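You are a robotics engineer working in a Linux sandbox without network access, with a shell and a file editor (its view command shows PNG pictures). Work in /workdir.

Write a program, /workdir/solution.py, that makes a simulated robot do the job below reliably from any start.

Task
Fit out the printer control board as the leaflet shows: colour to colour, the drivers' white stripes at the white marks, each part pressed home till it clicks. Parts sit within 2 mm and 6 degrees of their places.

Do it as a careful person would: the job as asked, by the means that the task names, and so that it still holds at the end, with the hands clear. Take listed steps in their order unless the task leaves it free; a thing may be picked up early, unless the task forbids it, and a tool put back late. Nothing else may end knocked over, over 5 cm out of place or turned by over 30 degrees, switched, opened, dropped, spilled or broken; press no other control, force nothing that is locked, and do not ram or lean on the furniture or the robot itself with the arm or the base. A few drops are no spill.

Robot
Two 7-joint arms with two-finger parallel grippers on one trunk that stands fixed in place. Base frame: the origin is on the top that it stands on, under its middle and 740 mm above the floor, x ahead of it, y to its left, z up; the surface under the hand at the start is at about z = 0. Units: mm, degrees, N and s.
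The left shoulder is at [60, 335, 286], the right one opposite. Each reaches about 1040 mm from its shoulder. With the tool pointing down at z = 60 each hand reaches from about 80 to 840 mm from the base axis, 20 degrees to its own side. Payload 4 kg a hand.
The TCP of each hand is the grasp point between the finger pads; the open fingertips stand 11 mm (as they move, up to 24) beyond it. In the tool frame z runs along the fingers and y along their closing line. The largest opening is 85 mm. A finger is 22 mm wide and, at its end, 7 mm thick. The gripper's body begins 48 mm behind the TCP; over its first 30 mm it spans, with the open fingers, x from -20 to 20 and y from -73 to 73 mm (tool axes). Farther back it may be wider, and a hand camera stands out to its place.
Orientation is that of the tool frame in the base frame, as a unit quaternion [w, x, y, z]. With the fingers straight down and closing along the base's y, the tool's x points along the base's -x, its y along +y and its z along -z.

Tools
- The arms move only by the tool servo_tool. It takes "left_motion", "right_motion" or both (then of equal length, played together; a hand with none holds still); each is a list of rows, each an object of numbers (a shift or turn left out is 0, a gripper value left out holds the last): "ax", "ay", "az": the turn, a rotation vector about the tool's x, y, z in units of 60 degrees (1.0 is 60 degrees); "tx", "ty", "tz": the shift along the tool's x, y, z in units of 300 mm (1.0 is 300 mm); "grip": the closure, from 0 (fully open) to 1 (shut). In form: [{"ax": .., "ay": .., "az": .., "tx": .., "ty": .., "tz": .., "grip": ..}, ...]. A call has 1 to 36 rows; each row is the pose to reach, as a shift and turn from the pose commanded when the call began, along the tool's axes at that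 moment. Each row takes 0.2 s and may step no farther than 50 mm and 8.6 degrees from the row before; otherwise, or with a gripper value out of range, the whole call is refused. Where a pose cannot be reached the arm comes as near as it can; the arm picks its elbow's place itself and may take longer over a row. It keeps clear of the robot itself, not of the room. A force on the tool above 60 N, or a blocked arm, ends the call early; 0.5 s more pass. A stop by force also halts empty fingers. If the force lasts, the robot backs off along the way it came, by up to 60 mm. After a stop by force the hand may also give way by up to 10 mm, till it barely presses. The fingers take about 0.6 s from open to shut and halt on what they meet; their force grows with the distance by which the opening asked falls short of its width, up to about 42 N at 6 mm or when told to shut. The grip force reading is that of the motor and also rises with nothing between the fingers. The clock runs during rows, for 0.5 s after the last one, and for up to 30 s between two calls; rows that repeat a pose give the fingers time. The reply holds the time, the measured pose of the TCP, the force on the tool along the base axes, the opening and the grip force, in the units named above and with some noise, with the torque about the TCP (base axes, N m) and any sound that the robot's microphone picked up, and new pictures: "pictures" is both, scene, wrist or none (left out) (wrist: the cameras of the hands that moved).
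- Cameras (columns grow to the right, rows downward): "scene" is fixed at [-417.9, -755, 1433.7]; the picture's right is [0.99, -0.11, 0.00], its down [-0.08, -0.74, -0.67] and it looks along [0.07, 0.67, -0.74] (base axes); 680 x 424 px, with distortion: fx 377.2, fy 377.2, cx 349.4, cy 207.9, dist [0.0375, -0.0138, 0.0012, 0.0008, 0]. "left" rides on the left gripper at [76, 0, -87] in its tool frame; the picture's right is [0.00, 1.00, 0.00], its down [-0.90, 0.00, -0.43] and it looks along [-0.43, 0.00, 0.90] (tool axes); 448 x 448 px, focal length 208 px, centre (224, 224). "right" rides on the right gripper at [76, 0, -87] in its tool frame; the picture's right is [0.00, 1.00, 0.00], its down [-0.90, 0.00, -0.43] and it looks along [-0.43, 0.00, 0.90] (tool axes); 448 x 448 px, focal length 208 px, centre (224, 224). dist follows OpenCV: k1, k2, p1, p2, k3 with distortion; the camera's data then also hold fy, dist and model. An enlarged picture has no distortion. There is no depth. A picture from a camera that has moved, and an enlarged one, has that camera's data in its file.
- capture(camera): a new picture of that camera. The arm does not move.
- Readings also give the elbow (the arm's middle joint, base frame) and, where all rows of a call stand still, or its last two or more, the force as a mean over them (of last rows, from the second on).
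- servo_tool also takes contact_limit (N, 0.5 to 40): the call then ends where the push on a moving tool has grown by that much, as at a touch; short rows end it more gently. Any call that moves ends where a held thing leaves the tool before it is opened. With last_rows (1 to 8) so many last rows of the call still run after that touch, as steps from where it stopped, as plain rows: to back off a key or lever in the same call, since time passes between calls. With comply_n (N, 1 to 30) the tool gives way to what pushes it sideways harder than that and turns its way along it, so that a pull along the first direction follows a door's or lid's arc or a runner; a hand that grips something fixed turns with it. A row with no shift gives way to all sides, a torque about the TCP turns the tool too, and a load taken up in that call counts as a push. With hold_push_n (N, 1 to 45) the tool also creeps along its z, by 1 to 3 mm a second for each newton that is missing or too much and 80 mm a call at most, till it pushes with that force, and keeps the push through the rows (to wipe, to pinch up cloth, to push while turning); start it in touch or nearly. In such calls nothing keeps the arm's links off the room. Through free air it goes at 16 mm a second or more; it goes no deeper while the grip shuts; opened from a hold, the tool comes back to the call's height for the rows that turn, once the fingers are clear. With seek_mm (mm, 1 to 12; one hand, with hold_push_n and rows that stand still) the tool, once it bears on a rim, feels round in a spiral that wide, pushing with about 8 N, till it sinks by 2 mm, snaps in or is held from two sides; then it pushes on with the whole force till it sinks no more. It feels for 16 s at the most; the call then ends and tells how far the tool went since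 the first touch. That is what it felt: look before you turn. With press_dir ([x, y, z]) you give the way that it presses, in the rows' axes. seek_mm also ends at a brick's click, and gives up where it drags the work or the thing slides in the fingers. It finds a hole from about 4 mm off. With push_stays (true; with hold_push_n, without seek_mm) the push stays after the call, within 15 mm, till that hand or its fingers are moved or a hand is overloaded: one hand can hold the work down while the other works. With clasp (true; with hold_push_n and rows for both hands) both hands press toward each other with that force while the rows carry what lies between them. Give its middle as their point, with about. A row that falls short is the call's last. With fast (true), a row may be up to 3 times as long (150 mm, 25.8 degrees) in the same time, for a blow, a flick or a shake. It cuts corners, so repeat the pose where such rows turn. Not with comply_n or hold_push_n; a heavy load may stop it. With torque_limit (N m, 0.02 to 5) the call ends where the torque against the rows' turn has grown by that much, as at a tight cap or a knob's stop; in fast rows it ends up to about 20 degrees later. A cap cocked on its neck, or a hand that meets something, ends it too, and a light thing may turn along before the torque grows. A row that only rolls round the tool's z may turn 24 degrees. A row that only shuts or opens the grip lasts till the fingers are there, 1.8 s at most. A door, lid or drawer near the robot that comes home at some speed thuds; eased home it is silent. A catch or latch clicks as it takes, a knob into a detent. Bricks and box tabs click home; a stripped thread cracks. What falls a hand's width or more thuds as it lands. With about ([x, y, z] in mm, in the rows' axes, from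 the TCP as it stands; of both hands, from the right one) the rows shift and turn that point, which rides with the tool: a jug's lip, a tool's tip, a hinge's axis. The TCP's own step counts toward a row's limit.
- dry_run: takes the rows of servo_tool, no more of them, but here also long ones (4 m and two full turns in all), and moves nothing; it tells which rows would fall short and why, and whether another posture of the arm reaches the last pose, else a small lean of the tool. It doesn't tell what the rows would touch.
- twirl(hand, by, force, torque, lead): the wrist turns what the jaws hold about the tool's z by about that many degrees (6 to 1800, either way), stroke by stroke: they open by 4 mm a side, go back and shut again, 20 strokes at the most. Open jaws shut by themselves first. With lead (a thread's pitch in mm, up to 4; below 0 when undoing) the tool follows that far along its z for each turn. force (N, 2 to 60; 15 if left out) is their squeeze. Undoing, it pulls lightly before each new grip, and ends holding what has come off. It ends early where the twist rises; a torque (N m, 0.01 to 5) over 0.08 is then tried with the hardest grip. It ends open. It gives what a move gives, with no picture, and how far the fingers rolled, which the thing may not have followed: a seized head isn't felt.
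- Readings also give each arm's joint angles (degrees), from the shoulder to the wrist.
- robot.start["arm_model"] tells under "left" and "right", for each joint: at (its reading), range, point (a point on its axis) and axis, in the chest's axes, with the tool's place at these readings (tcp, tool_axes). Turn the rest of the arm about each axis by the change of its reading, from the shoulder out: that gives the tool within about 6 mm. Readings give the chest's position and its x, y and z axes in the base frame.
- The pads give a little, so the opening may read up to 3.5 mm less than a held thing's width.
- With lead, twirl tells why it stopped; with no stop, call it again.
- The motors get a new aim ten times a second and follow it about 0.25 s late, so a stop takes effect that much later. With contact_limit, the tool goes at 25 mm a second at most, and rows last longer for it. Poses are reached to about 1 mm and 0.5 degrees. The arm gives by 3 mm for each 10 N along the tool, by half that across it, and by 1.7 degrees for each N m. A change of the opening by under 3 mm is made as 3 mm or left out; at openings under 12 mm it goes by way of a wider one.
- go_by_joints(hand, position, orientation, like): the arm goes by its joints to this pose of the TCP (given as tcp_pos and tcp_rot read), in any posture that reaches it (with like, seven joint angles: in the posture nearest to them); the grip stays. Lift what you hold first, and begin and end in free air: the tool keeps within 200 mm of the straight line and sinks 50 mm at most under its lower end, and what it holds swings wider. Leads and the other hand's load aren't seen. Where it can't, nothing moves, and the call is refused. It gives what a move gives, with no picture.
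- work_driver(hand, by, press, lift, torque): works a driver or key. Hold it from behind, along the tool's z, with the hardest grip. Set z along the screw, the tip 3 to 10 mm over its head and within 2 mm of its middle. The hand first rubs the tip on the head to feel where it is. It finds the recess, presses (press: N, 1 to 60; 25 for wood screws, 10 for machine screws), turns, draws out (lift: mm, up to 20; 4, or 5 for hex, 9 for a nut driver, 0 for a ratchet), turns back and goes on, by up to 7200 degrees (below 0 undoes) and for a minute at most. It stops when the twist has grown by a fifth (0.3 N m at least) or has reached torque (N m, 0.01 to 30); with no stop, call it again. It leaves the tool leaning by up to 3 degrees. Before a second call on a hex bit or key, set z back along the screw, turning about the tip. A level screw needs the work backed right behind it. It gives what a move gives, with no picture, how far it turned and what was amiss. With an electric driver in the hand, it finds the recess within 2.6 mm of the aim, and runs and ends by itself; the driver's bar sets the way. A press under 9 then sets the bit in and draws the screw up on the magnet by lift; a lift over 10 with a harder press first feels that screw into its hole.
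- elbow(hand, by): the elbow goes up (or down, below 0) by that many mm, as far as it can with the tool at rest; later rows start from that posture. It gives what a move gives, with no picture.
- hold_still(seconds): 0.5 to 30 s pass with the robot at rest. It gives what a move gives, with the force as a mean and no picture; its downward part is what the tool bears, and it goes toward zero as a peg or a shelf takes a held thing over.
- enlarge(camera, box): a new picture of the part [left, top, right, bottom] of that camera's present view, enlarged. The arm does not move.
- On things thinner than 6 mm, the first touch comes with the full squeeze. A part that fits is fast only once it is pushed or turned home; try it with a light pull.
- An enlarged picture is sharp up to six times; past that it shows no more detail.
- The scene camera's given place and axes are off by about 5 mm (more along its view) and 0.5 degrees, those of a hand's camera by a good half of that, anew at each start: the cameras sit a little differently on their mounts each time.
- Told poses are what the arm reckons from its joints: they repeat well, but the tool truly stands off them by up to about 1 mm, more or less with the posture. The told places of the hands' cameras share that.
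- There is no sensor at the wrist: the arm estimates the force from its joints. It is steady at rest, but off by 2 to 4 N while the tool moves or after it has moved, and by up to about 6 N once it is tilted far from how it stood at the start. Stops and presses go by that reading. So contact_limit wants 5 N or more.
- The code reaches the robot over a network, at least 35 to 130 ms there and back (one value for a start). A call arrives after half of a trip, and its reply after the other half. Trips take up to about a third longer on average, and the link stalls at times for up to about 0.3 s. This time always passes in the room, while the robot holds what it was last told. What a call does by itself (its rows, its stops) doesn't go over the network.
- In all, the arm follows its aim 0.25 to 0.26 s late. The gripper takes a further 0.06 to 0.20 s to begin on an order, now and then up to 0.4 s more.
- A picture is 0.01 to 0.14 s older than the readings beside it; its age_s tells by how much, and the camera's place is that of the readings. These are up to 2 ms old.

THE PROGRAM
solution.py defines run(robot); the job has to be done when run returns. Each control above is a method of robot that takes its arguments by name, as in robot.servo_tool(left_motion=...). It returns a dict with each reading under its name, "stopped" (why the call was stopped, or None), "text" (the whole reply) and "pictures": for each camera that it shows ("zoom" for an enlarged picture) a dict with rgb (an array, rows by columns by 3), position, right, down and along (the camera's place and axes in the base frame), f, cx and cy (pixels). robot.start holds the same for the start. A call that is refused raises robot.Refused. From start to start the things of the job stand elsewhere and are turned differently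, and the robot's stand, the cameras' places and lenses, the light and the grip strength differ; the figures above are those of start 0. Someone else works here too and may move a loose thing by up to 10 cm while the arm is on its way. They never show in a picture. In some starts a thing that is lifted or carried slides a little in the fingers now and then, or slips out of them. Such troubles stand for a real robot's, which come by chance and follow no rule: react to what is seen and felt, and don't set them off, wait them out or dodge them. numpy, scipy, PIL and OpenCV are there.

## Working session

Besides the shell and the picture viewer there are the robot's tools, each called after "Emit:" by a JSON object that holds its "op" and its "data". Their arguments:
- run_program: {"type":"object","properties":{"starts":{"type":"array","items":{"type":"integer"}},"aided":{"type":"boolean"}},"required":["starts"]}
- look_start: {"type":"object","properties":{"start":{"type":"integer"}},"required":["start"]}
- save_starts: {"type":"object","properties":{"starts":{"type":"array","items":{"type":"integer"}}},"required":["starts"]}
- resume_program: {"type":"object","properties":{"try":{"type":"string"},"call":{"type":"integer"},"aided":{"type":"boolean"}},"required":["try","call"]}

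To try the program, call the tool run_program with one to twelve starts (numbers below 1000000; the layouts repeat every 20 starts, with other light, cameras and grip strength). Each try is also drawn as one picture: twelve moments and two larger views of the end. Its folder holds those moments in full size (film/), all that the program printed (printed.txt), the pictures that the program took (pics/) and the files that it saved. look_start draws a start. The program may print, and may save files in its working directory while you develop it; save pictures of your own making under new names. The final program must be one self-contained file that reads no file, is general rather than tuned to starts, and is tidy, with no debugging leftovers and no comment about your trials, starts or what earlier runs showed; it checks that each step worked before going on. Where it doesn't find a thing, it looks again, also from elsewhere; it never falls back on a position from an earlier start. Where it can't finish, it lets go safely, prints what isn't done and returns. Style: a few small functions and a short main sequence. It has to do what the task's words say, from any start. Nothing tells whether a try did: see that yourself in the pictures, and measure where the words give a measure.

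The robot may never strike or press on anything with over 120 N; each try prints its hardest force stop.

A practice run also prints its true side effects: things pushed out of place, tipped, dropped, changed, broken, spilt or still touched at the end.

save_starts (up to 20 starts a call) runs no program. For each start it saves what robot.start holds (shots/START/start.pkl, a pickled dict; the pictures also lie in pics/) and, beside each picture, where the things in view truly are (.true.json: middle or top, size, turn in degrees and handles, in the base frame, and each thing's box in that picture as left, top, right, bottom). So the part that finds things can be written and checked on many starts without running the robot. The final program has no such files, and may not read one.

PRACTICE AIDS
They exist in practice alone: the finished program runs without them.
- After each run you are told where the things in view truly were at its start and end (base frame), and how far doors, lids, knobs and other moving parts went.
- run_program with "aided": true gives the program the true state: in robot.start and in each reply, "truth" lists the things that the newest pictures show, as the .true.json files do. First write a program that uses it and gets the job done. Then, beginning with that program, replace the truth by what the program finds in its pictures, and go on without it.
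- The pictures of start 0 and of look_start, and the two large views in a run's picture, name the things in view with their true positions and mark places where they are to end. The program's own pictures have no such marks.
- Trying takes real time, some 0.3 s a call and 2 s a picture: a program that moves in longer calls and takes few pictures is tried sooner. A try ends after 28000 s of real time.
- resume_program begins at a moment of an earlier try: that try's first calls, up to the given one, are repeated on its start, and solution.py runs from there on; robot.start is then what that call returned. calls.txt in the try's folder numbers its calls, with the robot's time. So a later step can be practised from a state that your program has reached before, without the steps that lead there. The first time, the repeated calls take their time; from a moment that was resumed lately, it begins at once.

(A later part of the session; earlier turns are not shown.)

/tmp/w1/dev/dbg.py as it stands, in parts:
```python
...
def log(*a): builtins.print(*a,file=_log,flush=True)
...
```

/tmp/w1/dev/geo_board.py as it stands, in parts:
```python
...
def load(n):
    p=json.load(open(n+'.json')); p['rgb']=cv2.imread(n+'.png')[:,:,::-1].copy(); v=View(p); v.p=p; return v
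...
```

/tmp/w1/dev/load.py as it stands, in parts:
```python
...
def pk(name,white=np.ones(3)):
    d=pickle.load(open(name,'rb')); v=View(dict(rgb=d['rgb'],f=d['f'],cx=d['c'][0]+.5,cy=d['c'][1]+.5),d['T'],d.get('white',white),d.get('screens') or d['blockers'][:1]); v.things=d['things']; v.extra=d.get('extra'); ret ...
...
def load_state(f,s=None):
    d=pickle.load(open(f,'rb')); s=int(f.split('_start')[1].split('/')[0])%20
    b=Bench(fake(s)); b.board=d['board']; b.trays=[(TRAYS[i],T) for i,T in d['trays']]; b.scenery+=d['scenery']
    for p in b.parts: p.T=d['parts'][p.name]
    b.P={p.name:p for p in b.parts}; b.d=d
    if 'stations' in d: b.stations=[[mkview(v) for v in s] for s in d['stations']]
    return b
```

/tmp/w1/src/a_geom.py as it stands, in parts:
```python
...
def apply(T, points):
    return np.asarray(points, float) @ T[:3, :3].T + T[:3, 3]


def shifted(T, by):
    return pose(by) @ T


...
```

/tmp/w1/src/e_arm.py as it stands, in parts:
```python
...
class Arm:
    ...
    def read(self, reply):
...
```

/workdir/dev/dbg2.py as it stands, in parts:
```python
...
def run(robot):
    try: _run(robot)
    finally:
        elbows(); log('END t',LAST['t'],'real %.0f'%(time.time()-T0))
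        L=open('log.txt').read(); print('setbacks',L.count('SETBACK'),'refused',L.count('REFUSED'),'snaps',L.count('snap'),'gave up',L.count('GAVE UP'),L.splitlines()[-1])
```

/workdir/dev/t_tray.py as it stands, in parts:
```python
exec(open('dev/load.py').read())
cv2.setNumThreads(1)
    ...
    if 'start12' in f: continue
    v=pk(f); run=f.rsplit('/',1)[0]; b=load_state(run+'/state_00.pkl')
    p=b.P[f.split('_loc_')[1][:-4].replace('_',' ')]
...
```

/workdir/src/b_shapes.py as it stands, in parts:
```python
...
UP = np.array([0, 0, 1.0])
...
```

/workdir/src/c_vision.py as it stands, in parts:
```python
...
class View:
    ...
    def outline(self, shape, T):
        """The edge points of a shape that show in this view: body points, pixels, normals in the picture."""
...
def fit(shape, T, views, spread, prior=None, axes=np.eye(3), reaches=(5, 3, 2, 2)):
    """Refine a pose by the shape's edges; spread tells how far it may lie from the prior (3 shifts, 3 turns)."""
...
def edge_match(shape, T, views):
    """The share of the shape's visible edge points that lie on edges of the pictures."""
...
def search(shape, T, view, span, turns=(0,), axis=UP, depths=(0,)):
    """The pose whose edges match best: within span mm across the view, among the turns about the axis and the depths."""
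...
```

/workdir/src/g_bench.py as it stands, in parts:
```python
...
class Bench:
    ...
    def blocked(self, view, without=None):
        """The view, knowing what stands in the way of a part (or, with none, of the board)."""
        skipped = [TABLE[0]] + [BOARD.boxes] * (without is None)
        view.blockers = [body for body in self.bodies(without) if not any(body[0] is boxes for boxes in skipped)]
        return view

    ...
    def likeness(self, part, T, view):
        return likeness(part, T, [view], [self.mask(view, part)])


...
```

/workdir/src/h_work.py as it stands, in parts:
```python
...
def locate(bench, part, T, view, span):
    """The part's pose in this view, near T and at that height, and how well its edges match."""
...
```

View /workdir/dev/m.png

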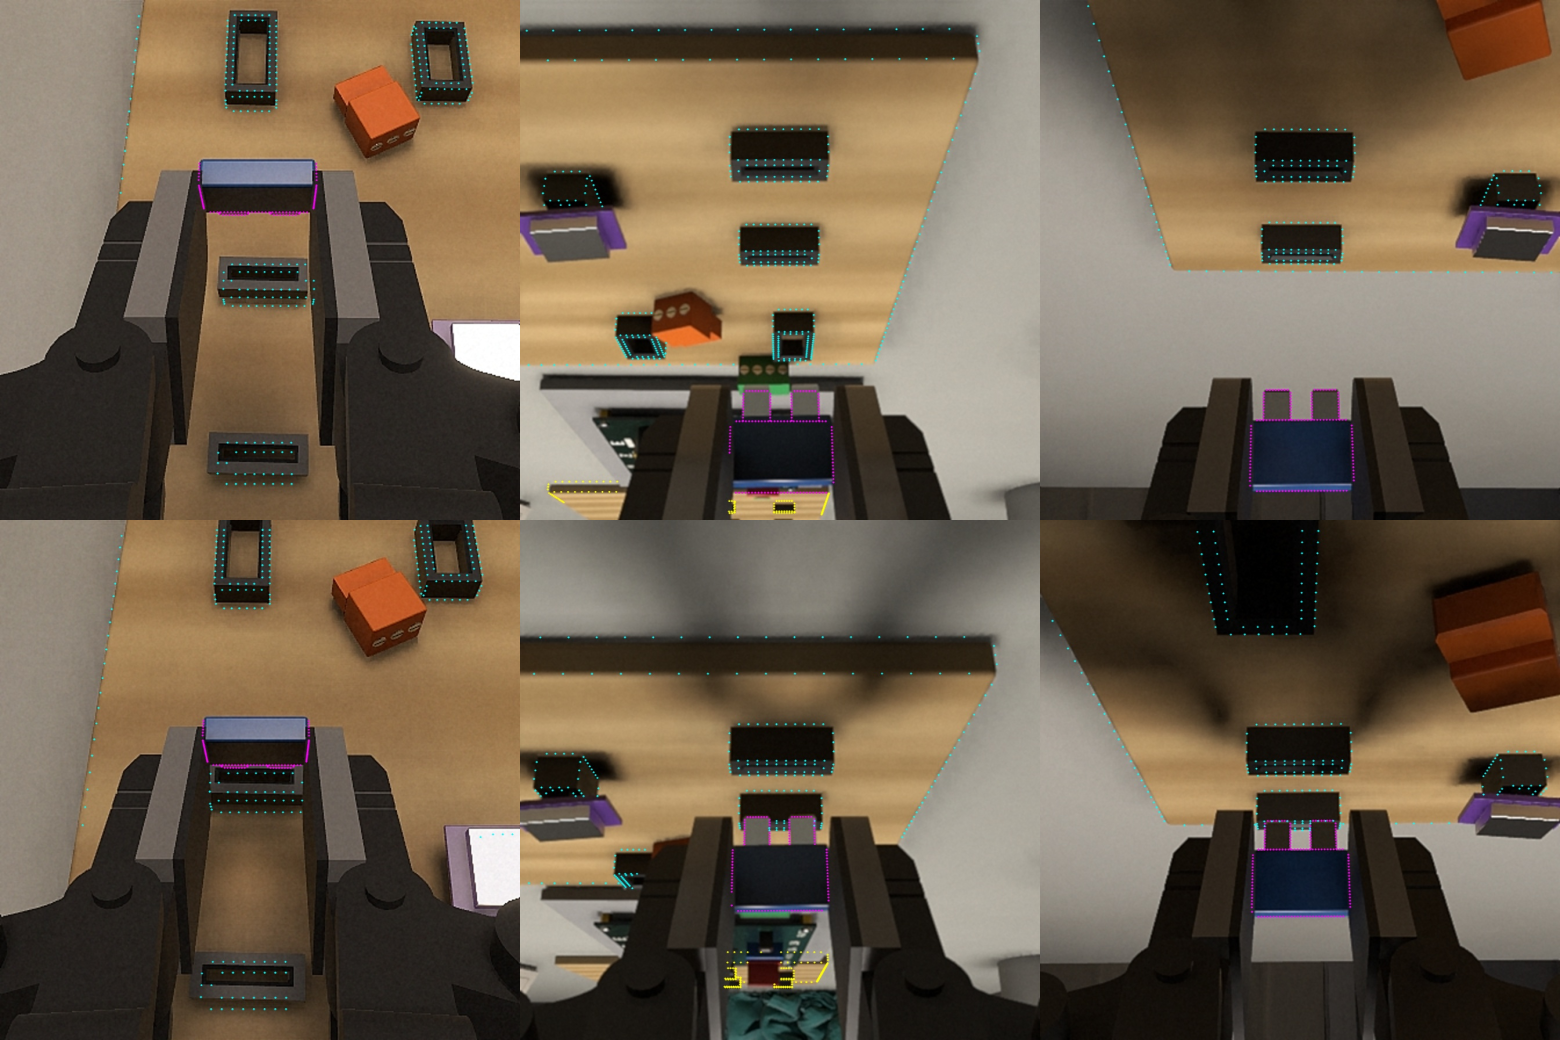

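```bash
cd /workdir; grep -h "^sag" runs/02[0-3]*/log.txt | awk '{printf "%s ", $3}'; echo; grep -h "MOVED printer" runs/0*/log.txt | cut -c1-130; grep -l "MOVED printer" runs/0*/log.txt; sed -n '/== yellow driver/,/== red heatsink/p' runs/023_start26/log.txt | cut -c1-170 | head -40; grep -n "NO WAY" -B6 -A14 runs/023_start26/log.txt | cut -c1-170 | head -50
```

```text
-0.25 0.05 -0.05 0.05 -0.15 0.15 -0.15 -0.35 0.05 -0.45 0.05 0.05 -0.65 -0.15 -0.35 0.15 -0.25 0.05 -0.35 0.05 -0.15 -0.35 -0.45 0.25 -0.15 -0.25 0.05 0.15 0.25 -0.15 -0.15 -0.05 -0.25 0.15 0.35 0.15 -0.75 -0.05 0.15 0.05 -0.25 -0.35 -0.05 0.05 -0.15 -0.15 -0.45 -0.35 -0.35 -0.15 -0.35 -0.15 -0.25 -0.15 0.05 -0.05 -0.15 -0.45 -0.05 -0.65 -0.25 -0.15 0.05 -0.05 0.05 0.05 -0.15 
    MOVED printer control board [376.0, 245.0, 25.0] -135.0 0 -> [375.0, 245.0, 30.0] -136.0 4 t 526.4 527.4
    MOVED printer control board [375.0, 245.0, 30.0] -136.0 4 -> [376.0, 243.0, 25.0] -136.0 0 t 527.4 528.4
    MOVED printer control board [264.0, -210.0, 25.0] -92.0 0 -> [320.0, -213.0, 25.0] -93.0 0 t None 33.8
    MOVED printer control board [284.0, -274.0, 25.0] -97.0 0 -> [343.0, -271.0, 25.0] -94.0 0 t None 37.1
    MOVED printer control board [277.0, -276.0, 25.0] -96.0 0 -> [208.0, -253.0, 25.0] -98.0 0 t None 36.8
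runs/019_start13/log.txt
runs/019_start3/log.txt
runs/022_start16/log.txt
runs/023_start15/log.txt
== yellow driver t 360.9 real 979
 plan right final cost 0.84 axis 1 open+10 touch 0 start [287. 219.  36. -90.   0.   0.] goal [323. -12.  45. -90.   0.   0.] 1s
  locate 020_loc_yellow_driver [ 1.   0.   0.   0.   0.  -0.2] match 0.85 like 0.93 twin 0.72
        TRUE [-0.5 -0.2  0. ] yaw -90 tilt 0/0
  tray [-0.3 -2.1  0. ]
SETBACK the fingers have no room at the yellow driver t 366.0
 plan right final cost 3.26 axis 0 open+10 touch 0 start [305. 218.  36.   0.   0.  10.] goal [340. -12.  45.   0.   0.  10.] 6s
  locate 021_loc_yellow_driver [ 0.3 -0.1  0.   0.   0.   0. ] match 0.80 like 0.90 twin 0.67
        TRUE [-0.3  0.1  0. ] yaw -90 tilt 0/0
  tray [-2.7  4.   0. ]
SETBACK the fingers have no room at the yellow driver t 375.8
 plan right final cost 2.64 axis 1 open+10 touch 1 start [287. 206.  39.  90.   0.   0.] goal [322. -24.  48.  90.   0.   0.] 4s
  locate 022_loc_yellow_driver [0.  0.2 0.  0.  0.  0.2] match 0.84 like 0.91 twin 0.70
        TRUE [-0.5  0.1  0. ] yaw -90 tilt 0/0
  lower -1.8 [0.3 0.1] 
  picked w 20.5 of 20.3
  held [ 0.  -0.1  0.1] [-0.1 -0.3  0.1] match 0.77 w 20.5
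        TRUE [-0.1  0.   0.2] yaw -90 tilt 0/0
  board 023_aim True [0.  0.5 0.2 0. ] match 0.83
  lower 0.2 [-0.1  0.4] 
  held [0. 0. 0.] [ 0.  -0.2 -0.1] match 0.72 w 20.5
        TRUE [-0.3 -0.1 -0.5] yaw -90 tilt 0/1
  board 024_aim True [0.  0.  0.1 0. ] match 0.73
  push 11 from 1.7 [ 1. -1.  1.] to 1.4 [ 0. -1. 11.]  w 20.5
    HEARD snap t 414.4
  push 28 from 1.5 [ 0. -1. 11.] to 0.5 [-2. -4. 20.] clicked w 20.5
  board  True [ 0.   0.  -0.2  0. ] match 0.84
  way round 025_way_yellow_driver False 0.59 0.55
== red heatsink t 421.7 real 1053
311-  board 043_aim True [-0.1 -0.1  0.2  0. ] match 0.82
312-  push 14 from 8.8 [ 2.  4. -4.] to 7.5 [-1. -0. 15.]  w 18.9
313-    HEARD snap t 725.0
314-  push 28 from 7.6 [-1. -0. 15.] to 3.8 [-1. -0. 18.] clicked w 18.9
315-  board  True [ 0.2  0.1 -0.5  0. ] match 0.82
316-== blue fuse t 733.3 real 1485
317: plan NO WAY 4s
318-  swing left [ 32. 250. 450. 180.] True [  85.   31.   41.  120.  -32.   40. -113.]
319-  swing right [ 20. 330. 260. 177.] True [  6.  -8.   3.  87.   0. 100.   1.]
320-      try blue fuse [ 233. -269.   14.] 0.79
321-identify 44 [(array([ 235., -269.,   12.]), [2, 2])] 1s missing []
322-    found blue fuse [ 234.8 -269.9   10.5] up [-1. -0.  0.] yaw 164
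323: plan NO WAY 3s
324-  swing right [  4. 250. 450. 180.] True [ 29.  -2. -28. 136.  21.  56.  49.]
325-  swing left [-75. 480. 260. 248.] True [-29.  -8.   2.  87.   0. 100.  -1.]
326-  lower -0.4 [-0.2 -0.8] 
327-PLAY FAILED left [ 208.9  -275.6    50.75  179.88    0.13  -14.93    0.  ] [ 207.3  -275.     46.85  179.88    0.13  -15.06    0.  ] [ 67.9  61.   -3.4  56.6 -12.   6
328-  DRAGGED to [ 215.5  -275.11   12.  ]
329-PLAY FAILED left [ 207.8  -275.2   230.    179.88    0.13  -14.95    0.  ] [ 207.8  -274.5   101.85  179.88    0.13  -15.06    0.  ] [ 67.9  57.2  -3.3  54.2 -11.8  7
330-  swing left [ 32. 250. 450. 180.] True [ 68.  58.  -3.  54. -12.  73. -66.]
331-  swing right [ 11. 330. 260. 126.] True [ -0.  -8.  -2.  87.  -0. 100.   2.]
332-      try blue fuse [ 209. -273.    6.] 0.82
333-      try blue fuse [ 227. -281.   38.] 0.82
334-identify 45 [(array([ 215., -275.,   12.]), [2, 2])] 2s missing []
335-    found blue fuse [ 215.3 -273.7   10.5] up [-1.  0. -0.] yaw -39
336- plan left  REST  cost 2.31 axis 1 open+10 touch 1 start [ 212. -274.   33.  178.    0.    0.] goal [372. 191.  33. -90.   0.   0.] 8s
337-  swing right [  4. 250. 450. 180.] True [  7.  10. -12. 123.   1.  67.  -4.]
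```

```bash
cd /workdir; sed -n '/== blue heatsink/,/== yellow heatsink/p' runs/023_start33/log.txt | cut -c1-170 | head -50; sed -n '/== red heatsink/,/== green heatsink/p' runs/023_start39/log.txt | cut -c1-170 | head -24; grep -n "pop" -B14 -A12 runs/023_start12/log.txt | cut -c1-170
```

```text
== blue heatsink t 515.3 real 1106
 plan left  final cost 0.26 axis 1 open+10 touch 0 start [536. 287.  35. 167.   0.   0.] goal [ 385.  216.   55. -135.    0.    0.] 1s
  locate 033_loc_blue_heatsink [0.2 0.2 0.  0.  0.  0.8] match 0.68 like 0.80 twin 0.80
        TRUE [0.8 0.3 0. ] yaw -103 tilt 0/0
  tray [-0.9 -0.4  0. ]
  lower 0.4 [-0.2 -0.2] 
  picked w 12.8 of 13.0
  held [0.2 0.  0.1] [ 0.   0.4 -0.1] match 0.35 w 12.8
        TRUE [0.7 0.4 0.4] yaw -45 tilt 1/1
  board 034_aim True [ 0.3 -0.1  0.1  0.1] match 0.67
  lower 0.0 [ 0.3 -0. ] 
  held [0. 0. 0.] [ 0.  -0.2  0. ] match 0.34 w 12.8
        TRUE [ 0.1 -0.2 -0.3] yaw -45 tilt 0/0
  board 035_aim True [-0.2  0.  -0.2  0. ] match 0.65
  push 11 from 1.0 [-0.  0.  0.] to 0.9 [-1.  1. 12.]  w 12.8
  push 28 from 0.9 [-1.  1. 12.] to -0.4 [-2.  0. 30.]  w 12.8
  board  True [ 0.2  0.  -0.1  0. ] match 0.74
  locate 036_loc_blue_heatsink [2.7 0.  0.  0.  0.  0. ] match 0.45 like 0.43 twin 0.43
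        TRUE [2.1 2.2 1.7] yaw -45 tilt 0/0
SETBACK the blue heatsink is not in its place t 558.8
 plan left  REST  cost 0.26 axis 1 open+10 touch 0 start [383. 214.  54.  45.   0.   0.] goal [550. 370.  35. 180.   0.   0.] 37s
  locate 037_loc_blue_heatsink [-5.9  0.1  0.   0.   0.  -0.3] match 0.38 like 0.58 twin 0.58
        TRUE [-2.1 -1.9  1.7] yaw -45 tilt 0/0
  lower -0.2 [-0.1  0.1] 
  picked w 12.8 of 13.0
  lower -1.3 [-0.1  0.5] 
      try blue heatsink [554. 370.  14.] 0.81
identify 38 [(array([550., 370.,  12.]), [2, 2])] 1s missing []
    found blue heatsink [552.5 370.4  14. ] up [0. 0. 1.] yaw 0
 plan left  final cost 0.26 axis 1 open+10 touch 0 start [ 553.  370.   35. -180.    0.    0.] goal [385. 216.  54.  45.   0.   0.] 2s
  locate 039_loc_blue_heatsink [ 0.1 -0.3  0.   0.   0.   0.1] match 0.69 like 0.79 twin 0.79
        TRUE [ 0.4 -0.1  0. ] yaw 90 tilt 0/0
  lower -0.1 [ 0.3 -0.2] 
  picked w 12.8 of 13.0
  held [0.1 0.  0.1] [ 0.1  0.  -0.2] match 0.36 w 12.8
        TRUE [-1.1 -0.3 -0.1] yaw -45 tilt 0/0
  board 040_aim True [-0.3  0.   0.  -0.1] match 0.69
  lower 0.4 [-0.2  0. ] 
  held [0.1 0.1 0.1] [ 0.  -0.1  0. ] match 0.26 w 12.8
        TRUE [-0.3 -0.2 -0.3] yaw -45 tilt 0/0
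  board 041_aim True [0.1 0.  0.1 0. ] match 0.63
  push 11 from 1.5 [-0.  0.  1.] to 1.4 [-3.  1. 14.]  w 12.8
  push 28 from 1.4 [-3.  1. 14.] to -0.1 [-1.  0. 29.]  w 12.8
  board  True [-0.1 -0.1 -0.1  0. ] match 0.73
  locate 042_loc_blue_heatsink [-1.   0.4  0.   0.   0.  -0.3] match 0.52 like 0.49 twin 0.49
        TRUE [ 0.1 -0.4  1.7] yaw -45 tilt 0/0
  lower -2.0 [-0.1  0.3] stop
    HEARD snap t 691.8
  push 53 from 1.2 [-0.  1.  1.] to -0.4 [-3.  1. 33.] clicked w 0.0
  board  True [-0.1  0.   0.   0. ] match 0.72
== red heatsink t 413.6 real 996
 plan left  final cost 0.26 axis 1 open+10 touch 0 start [405. 104.  35.  13.   0.   0.] goal [ 305. -127.   54.   88.    0.    0.] 3s
  locate 026_loc_red_heatsink [-0.3  0.2  0.   0.   0.  -0.3] match 0.73 like 0.77 twin 0.77
        TRUE [-0.2 -0.2  0. ] yaw -167 tilt 0/0
  tray [ 0.2 -0.2  0. ]
  lower 0.1 [ 0.  -0.4] 
SETBACK the fingers missed the red heatsink t 432.6
 plan left  final cost 0.42 axis 1 open+10 touch 0 start [ 403.  104.   35. -167.    0.    5.] goal [ 305. -125.   55.   88.    0.    5.] 3s
  locate 027_loc_red_heatsink [ 9.  -8.   0.   0.   0.  -0.4] match 0.03 like 0.01 twin 0.01
        TRUE [-18.8 -88.5   0. ] yaw -164 tilt 0/0
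SETBACK the red heatsink is not where it was t 441.7
      try red heatsink [397.  10.  14.] 0.80
identify 28 [(array([405., 104.,  12.]), [2, 2])] 1s missing []
    found red heatsink [397.2   9.6  14. ] up [0. 0. 1.] yaw 107
 plan left  final cost 0.26 axis 1 open+10 touch 0 start [397.  10.  35. 107.   0.   0.] goal [ 305. -127.   54.   88.    0.    0.] 4s
  locate 029_loc_red_heatsink [-0.2  0.1  0.   0.   0.   0. ] match 0.75 like 0.77 twin 0.77
        TRUE [-0.2  0.6  0. ] yaw -164 tilt 0/0
  tray [0.  0.4 0. ]
  lower -0.5 [ 0.3 -0.2] 
  picked w 12.9 of 13.0
  held [ 0.  -0.1  0. ] [0.1 0.2 0. ] match 0.48 w 12.9
        TRUE [-0.2  0.1  0. ] yaw 178 tilt 1/1
  board 030_aim True [ 0.1  0.3 -0.3  0. ] match 0.75
  lower 0.3 [ 0.1 -0.1] 
106-        TRUE [-0.1  0.6  0. ] yaw -90 tilt 0/0
107-  tray [ 0.  -0.6  0. ]
108-  lower 1.4 [-0.2  0.7] 
109-  picked w 20.5 of 20.3
110-  held [-0.4 -0.1 -0.3] [0.  0.7 0. ] match 0.67 w 20.5
111-        TRUE [-0.2  0.1  0.1] yaw -2 tilt 0/1
112-  board 003_aim True [0.  0.  0.4 0. ] match 0.65
113-  lower 0.2 [ 0.4 -0.1] 
114-  held [0. 0. 0.] [ 0.  -0.4  0.1] match 0.44 w 20.5
115-        TRUE [ 0.2  0.1 -0.3] yaw -2 tilt 1/0
116-  board 004_aim True [-0.3 -0.1  0.2  0. ] match 0.63
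117-  push 11 from 1.2 [-0. -1.  5.] to 1.0 [-1. -1. 12.]  w 20.5
118-    HEARD snap t 202.5
119-  push 28 from 1.0 [-1. -1. 12.] to 0.7 [-1. -1. 23.] clicked w 20.5
120:    HEARD pop t 204.1
121-PLAY FAILED right [234.6   44.6   59.95  -1.72  -0.22  -0.35  -0.  ] [234.3   44.1   56.35  -1.72  -0.22  -0.35   0.  ] [ 38.2  42.8 -40.4 110.9  41.7  42.   74.6] [-
122-  board  True [ 0.2  0.1 -0.5  0. ] match 0.70
123-  locate 005_loc_red_driver [0.9 0.4 0.  0.  0.  0.8] match 0.58 like 0.69 twin 0.46
124-        TRUE [-0.6  0.5  0.6] yaw -1 tilt 0/0
125-  way round 006_way_red_driver False 0.69 0.46
126-  lower -1.9 [0.2 0.3] stop
127-    HEARD snap t 219.2
128-  push 53 from 1.4 [1. 0. 2.] to -0.4 [-1. -2. 16.] clicked w 0.0
129-  board  True [0.2 0.1 0.1 0. ] match 0.74
130-  way round 007_way_red_driver False 0.62 0.37
131-== green driver t 223.6 real 799
132- plan right final cost 0.99 axis 1 open+10 touch 0 start [233. 215.  36. -90.   0.   0.] goal [263.  43.  46.  -2.   0.   0.] 3s
```

```bash
cd /workdir; python3 - <<'E'
import glob,re,collections
S=collections.defaultdict(list)
for f in sorted(glob.glob('runs/02[0-3]*/log.txt')):
    L=open(f).read().splitlines(); last=None
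    for i,l in enumerate(L):
        if l.startswith('=='): kind=l.split()[2]; last=None
        if l.startswith(' plan'): last=None
        m=re.match(r'  push (\d+) from .* to (\S+) ',l)
        if m: last=(int(m[1]),float(m[2]),'clicked' in l)
        if l.startswith('  locate') and last and 'TRUE' in L[i+1]:
            t=[float(x) for x in re.search(r'\[(.*?)\]',L[i+1])[1].split()]; o=[float(x) for x in re.search(r'\[(.*?)\]',l)[1].split()]
            S[kind].append((last[0],last[1],round(max(0,last[1])+t[2],1),round((o[0]**2+o[1]**2)**.5,1),round((t[0]**2+t[1]**2)**.5,1))); last=None
import numpy as np
for k,v in S.items():
    v=np.array(v); print(k,len(v),'pushed to',np.percentile(v[:,1],[0,25,50,75,100]),'true proud',np.percentile(v[:,2],[0,25,50,75,100]),'seen off',np.percentile(v[:,3],[50,90,100]),'err',np.percentile(v[:,4],[50,90,100]))
    if k!='driver': print(v.tolist())
E
cat > /tmp/q7.py <<'E'
exec(open('dev/load.py').read())
cv2.setNumThreads(1)
for f in sorted(glob.glob('runs/023*/*_loc_*.pkl')+glob.glob('runs/023*/*_hold.pkl')):
    v=pk(f); run=f.rsplit('/',1)[0]; b=load_state(run+'/state_00.pkl')
    for q in b.parts: q.T=None
    if 'hold' in f: b.trays=[(s,T) for (s,_),T in zip(b.trays,v.things[1:])]
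    else:
        p=b.P[f.split('_loc_')[1][:-4].replace('_',' ')]
        if p.kind not in('driver','heatsink'): continue
        p.T=v.things[0]; b.board=v.things[1]; b.trays=[(s,T) for (s,_),T in zip(b.trays,v.things[2:])]
    for s,T in b.trays:
        v.blockers=[body for body in b.blocked(v).blockers if body[0] is not s.boxes]
        pts=v.outline(s,T)[0]; n=len(pts)
        if not n: continue
        near,far=(fit(s,start,[v],(spread,spread,0.05,0.02,0.02,0.4),T,reaches=(7,5,3,2)) for start,spread in ((T,1.5),(search(s,T,v,7),5)))
        a,c=edge_match(s,near,[v]),edge_match(s,far,[v]); d=np.linalg.norm(apply(far,pts.mean(0))-apply(near,pts.mean(0)))
        if d>1 and c>a+.03 and c>.3 or 'hold' in f: print(f[5:],n,'%.2f %.2f d %.1f gain %.0f'%(a,c,d,(c-a)*(n+5)))
E
python3 /tmp/q7.py
```

```text
driver 123 pushed to [0.3 1.2 1.5 1.8 3.8] true proud [0.7  0.85 1.   1.1  1.5 ] seen off [0.3 0.6 1.3] err [0.6 1.1 1.6]
heatsink 44 pushed to [-2.8 -0.5  0.   0.7  1.2] true proud [-0.3  1.6  1.8  1.9  2.1] seen off [0.65 2.77 4.9 ] err [0.85 2.84 5.  ]
[[28.0, 0.7, 1.8, 2.2, 2.2], [28.0, -0.6, 1.8, 0.9, 0.6], [28.0, -0.3, 1.8, 0.8, 0.6], [28.0, -0.2, 1.6, 2.4, 2.9], [28.0, -0.8, 0.8, 0.8, 0.7], [28.0, 0.1, 1.6, 0.6, 0.4], [28.0, -0.3, 1.9, 0.5, 0.6], [28.0, -0.5, 1.0, 1.7, 1.8], [53.0, 0.3, 0.6, 4.5, 4.1], [28.0, -2.8, 2.1, 0.3, 0.4], [28.0, 0.1, 1.8, 0.7, 0.8], [28.0, 0.7, 2.0, 0.9, 1.1], [28.0, -2.4, -0.3, 3.6, 0.5], [28.0, 1.1, 2.1, 2.5, 2.9], [28.0, 0.3, 1.6, 0.6, 1.2], [28.0, 0.8, 1.9, 0.2, 0.5], [28.0, -0.1, 1.9, 0.4, 0.4], [28.0, -0.7, 1.6, 0.7, 0.7], [28.0, -0.5, 2.0, 0.5, 0.3], [28.0, -2.4, -0.2, 2.8, 0.3], [28.0, -0.5, -0.1, 3.9, 0.5], [28.0, 0.6, 2.0, 0.4, 1.3], [28.0, 0.8, 1.8, 0.4, 0.3], [28.0, 0.8, 1.8, 0.1, 1.3], [28.0, 0.7, 1.9, 0.2, 1.6], [28.0, 1.0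, 1.9, 0.4, 1.6], [28.0, 0.9, 1.8, 0.6, 0.5], [28.0, -0.2, 1.6, 0.5, 0.9], [28.0, 0.3, 2.0, 0.4, 1.1], [28.0, -0.5, 0.7, 1.7, 2.5], [53.0, 0.2, 0.8, 4.9, 5.0], [28.0, -1.3, 1.8, 2.4, 2.6], [28.0, 0.5, 2.0, 0.4, 0.8], [28.0, 0.6, 1.9, 0.2, 0.7], [28.0, -0.5, 1.6, 0.3, 1.3], [28.0, -0.4, 1.9, 2.4, 2.7], [28.0, -1.0, 1.7, 0.3, 0.6], [28.0, 1.2, 1.7, 2.1, 1.8], [28.0, 0.7, 1.7, 0.5, 0.8], [28.0, 0.6, 1.8, 0.1, 0.9], [28.0, 0.7, 1.9, 0.5, 0.2], [28.0, -1.3, 1.6, 0.9, 0.9], [28.0, -0.4, 1.7, 2.7, 3.0], [28.0, -0.1, 1.7, 1.1, 0.4]]
terminal 16 pushed to [1.5 2.9 3.1 3.2 5.8] true proud [2.  2.1 2.3 2.4 2.5] seen off [0.5 0.9 2. ] err [0.75 1.1  1.5 ]
[[28.0, 3.0, 2.0, 0.5, 0.7], [28.0, 3.2, 2.3, 0.6, 0.5], [28.0, 5.8, 2.2, 2.0, 1.5], [28.0, 3.1, 2.3, 0.4, 0.4], [28.0, 2.9, 2.4, 0.3, 0.5], [28.0, 2.9, 2.4, 0.4, 0.4], [28.0, 2.6, 2.1, 0.1, 0.4], [28.0, 3.2, 2.0, 0.6, 0.8], [28.0, 3.0, 2.4, 0.4, 1.1], [28.0, 2.7, 2.4, 0.2, 1.1], [28.0, 3.3, 2.0, 0.5, 0.9], [28.0, 3.1, 2.4, 0.6, 0.7], [28.0, 3.1, 2.3, 0.7, 0.9], [28.0, 4.2, 2.1, 1.0, 0.6], [28.0, 3.1, 2.3, 0.8, 0.8], [28.0, 1.5, 2.5, 0.4, 0.9]]
fuse 5 pushed to [-6.5 -0.6  0.1  0.9  3.3] true proud [-9.2 -0.1  3.5  6.8  7.7] seen off [0.9  2.18 2.9 ] err [ 0.7   9.92 15.8 ]
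[[28.0, 0.1, -9.2, 1.1, 15.8], [28.0, -6.5, -0.1, 2.9, 0.0], [28.0, 3.3, 3.5, 0.8, 0.6], [28.0, 0.9, 7.7, 0.9, 0.7], [28.0, -0.6, 6.8, 0.7, 1.1]]
fan 5 pushed to [1.1 1.2 1.2 1.2 4.5] true proud [1.2 1.4 1.4 1.5 1.6] seen off [0.4  1.16 1.6 ] err [0.9  1.38 1.5 ]
[[28.0, 4.5, 1.6, 1.6, 1.5], [28.0, 1.2, 1.4, 0.1, 0.6], [28.0, 1.2, 1.2, 0.1, 1.2], [28.0, 1.1, 1.4, 0.4, 0.7], [28.0, 1.2, 1.5, 0.5, 0.9]]
radio 4 pushed to [-0.8   0.4   1.15  2.35  4.9 ] true proud [3.5   4.1   4.35  4.475 4.7  ] seen off [2.15 3.28 3.4 ] err [1.45 3.63 4.5 ]
[[28.0, 4.9, 4.7, 3.4, 1.6], [28.0, 0.8, 3.5, 1.3, 1.3], [28.0, 1.5, 4.3, 0.5, 0.5], [28.0, -0.8, 4.4, 3.0, 4.5]]
023_start12/018_loc_yellow_driver.pkl 9 0.58 0.68 d 1.7 gain 1
023_start19/037_loc_yellow_heatsink.pkl 39 0.19 0.62 d 1.7 gain 19
023_start19/044_hold.pkl 269 0.49 0.50 d 0.0 gain 0
023_start19/045_hold.pkl 241 0.49 0.49 d 0.0 gain 0
023_start26/020_loc_yellow_driver.pkl 9 0.53 0.66 d 2.1 gain 2
023_start26/021_loc_yellow_driver.pkl 12 0.20 0.59 d 4.9 gain 7
023_start26/026_loc_red_heatsink.pkl 9 0.05 0.63 d 1.8 gain 8
023_start26/029_loc_green_heatsink.pkl 14 0.00 0.63 d 3.0 gain 12
023_start29/027_loc_green_heatsink.pkl 14 0.00 0.74 d 1.7 gain 14
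023_start29/030_loc_blue_heatsink.pkl 15 0.13 0.62 d 1.5 gain 10
023_start29/033_loc_yellow_heatsink.pkl 33 0.28 0.62 d 1.2 gain 13
023_start39/038_loc_yellow_heatsink.pkl 37 0.26 0.44 d 1.9 gain 7
023_start39/045_hold.pkl 143 0.53 0.62 d 4.0 gain 13
023_start39/045_hold.pkl 445 0.56 0.56 d 0.0 gain -1
023_start39/046_hold.pkl 193 0.52 0.52 d 0.7 gain -0
023_start39/046_hold.pkl 367 0.37 0.37 d 0.0 gain -0
023_start39/049_hold.pkl 228 0.55 0.55 d 0.0 gain -0
023_start39/050_hold.pkl 272 0.47 0.47 d 0.0 gain 1
```

```bash
cd /workdir; cat > /tmp/q8.py <<'E'
exec(open('dev/load.py').read())
cv2.setNumThreads(1)
for f in sorted(glob.glob('runs/02[0-3]*/log.txt')):
    L=open(f).read().splitlines(); last=None; run=f[:-8]
    for i,l in enumerate(L):
        if l.startswith('==') or l.startswith(' plan'): last=None
        m=re.match(r'  push (\d+) from .* to (\S+) ',l)
        if m: last=float(m[2])
        if l.startswith('  locate') and last is not None and 'heatsink' in l:
            t=np.array([float(x) for x in re.search(r'\[(.*?)\]',L[i+1])[1].split()]); name=l.split()[1]; last=None
            v=pk(f'{run}/{name}.pkl'); b=load_state(run+'/state_00.pkl'); p=b.P[name.split('_loc_')[1].replace('_',' ')]
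            for q in b.parts: q.T=None
            for q in b.parts[:b.parts.index(p)]: q.inserted=True
            b.board=v.things[1]; true=apply(v.things[0],p.middle)+t
            seat=shifted(b.board@p.seat,1.8*UP)
            T,m=locate(b,p,seat,v,3)
            N=fit(p.shape,seat,[v],(2,2,0.05,0.05,0.05,4))
            e=lambda T:np.linalg.norm((apply(T,p.middle)-true)[:2])
            if max(e(T),e(N),e(seat))>1.4: print(run[5:],name[:3],'true off %.1f z %.1f'%(e(seat),true[2]-apply(seat,p.middle)[2]),'| searched err %.1f m %.2f like %.2f | near err %.1f m %.2f like %.2f'%(e(T),m,b.likeness(p,T,v),e(N),edge_match(p.shape,N,[v]),b.likeness(p,N,v)))
E
python3 /tmp/q8.py
```

```text
020_start16 030 true off 0.4 z 0.1 | searched err 1.6 m 0.50 like 0.43 | near err 0.5 m 0.62 like 0.52
020_start2 037 true off 0.5 z 0.0 | searched err 1.6 m 0.48 like 0.42 | near err 0.5 m 0.55 like 0.49
020_start3 030 true off 0.9 z -0.2 | searched err 2.0 m 0.48 like 0.44 | near err 0.5 m 0.54 like 0.49
020_start4 038 true off 0.2 z -1.0 | searched err 1.8 m 0.49 like 0.42 | near err 0.5 m 0.61 like 0.50
020_start7 037 true off 1.0 z -0.8 | searched err 3.1 m 0.30 like 0.30 | near err 1.0 m 0.36 like 0.30
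020_start7 038 true off 1.1 z -1.0 | searched err 1.7 m 0.18 like 0.52 | near err 0.9 m 0.15 like 0.56
021_start1 035 true off 0.2 z -0.2 | searched err 2.4 m 0.43 like 0.40 | near err 0.4 m 0.51 like 0.48
021_start1 040 true off 3.3 z -2.1 | searched err 1.0 m 0.51 like 0.42 | near err 3.7 m 0.38 like 0.35
021_start10 029 true off 1.2 z 0.1 | searched err 2.4 m 0.57 like 0.48 | near err 0.9 m 0.64 like 0.52
021_start3 029 true off 0.7 z 0.0 | searched err 1.8 m 0.52 like 0.44 | near err 0.5 m 0.60 like 0.50
021_start5 039 true off 0.2 z -0.2 | searched err 3.4 m 0.57 like 0.41 | near err 0.3 m 0.67 like 0.53
021_start6 029 true off 0.2 z 0.2 | searched err 3.0 m 0.53 like 0.43 | near err 0.7 m 0.62 like 0.52
021_start6 040 true off 2.8 z -2.0 | searched err 2.6 m 0.49 like 0.43 | near err 2.6 m 0.49 like 0.43
021_start6 044 true off 3.7 z -1.9 | searched err 2.8 m 0.53 like 0.45 | near err 4.1 m 0.42 like 0.39
021_start8 032 true off 1.0 z -0.1 | searched err 2.4 m 0.57 like 0.46 | near err 0.8 m 0.68 like 0.54
022_start15 044 true off 1.4 z -0.2 | searched err 0.9 m 0.63 like 0.52 | near err 0.9 m 0.63 like 0.52
022_start17 038 true off 1.1 z -0.0 | searched err 3.0 m 0.47 like 0.41 | near err 0.8 m 0.48 like 0.47
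022_start18 032 true off 0.5 z -0.2 | searched err 2.0 m 0.43 like 0.41 | near err 0.2 m 0.50 like 0.48
022_start18 039 true off 0.8 z 0.0 | searched err 2.2 m 0.49 like 0.43 | near err 0.7 m 0.60 like 0.51
022_start19 030 true off 0.9 z -1.1 | searched err 2.1 m 0.32 like 0.34 | near err 1.4 m 0.38 like 0.35
022_start19 031 true off 1.5 z -1.1 | searched err 4.1 m 0.22 like 0.30 | near err 1.4 m 0.17 like 0.29
022_start19 040 true off 0.3 z 0.0 | searched err 1.7 m 0.53 like 0.46 | near err 0.4 m 0.62 like 0.52
023_start19 029 true off 0.3 z 0.1 | searched err 1.8 m 0.52 like 0.44 | near err 0.4 m 0.58 like 0.50
023_start19 036 true off 0.3 z -0.1 | searched err 1.7 m 0.49 like 0.42 | near err 0.3 m 0.61 like 0.52
023_start22 037 true off 0.5 z -0.1 | searched err 1.5 m 0.52 like 0.45 | near err 0.6 m 0.61 like 0.51
023_start26 035 true off 0.9 z 0.0 | searched err 3.9 m 0.58 like 0.46 | near err 0.5 m 0.65 like 0.53
023_start29 036 true off 0.3 z 0.0 | searched err 1.6 m 0.56 like 0.46 | near err 0.5 m 0.65 like 0.53
023_start33 036 true off 0.3 z -0.1 | searched err 2.1 m 0.47 like 0.44 | near err 0.1 m 0.53 like 0.49
```

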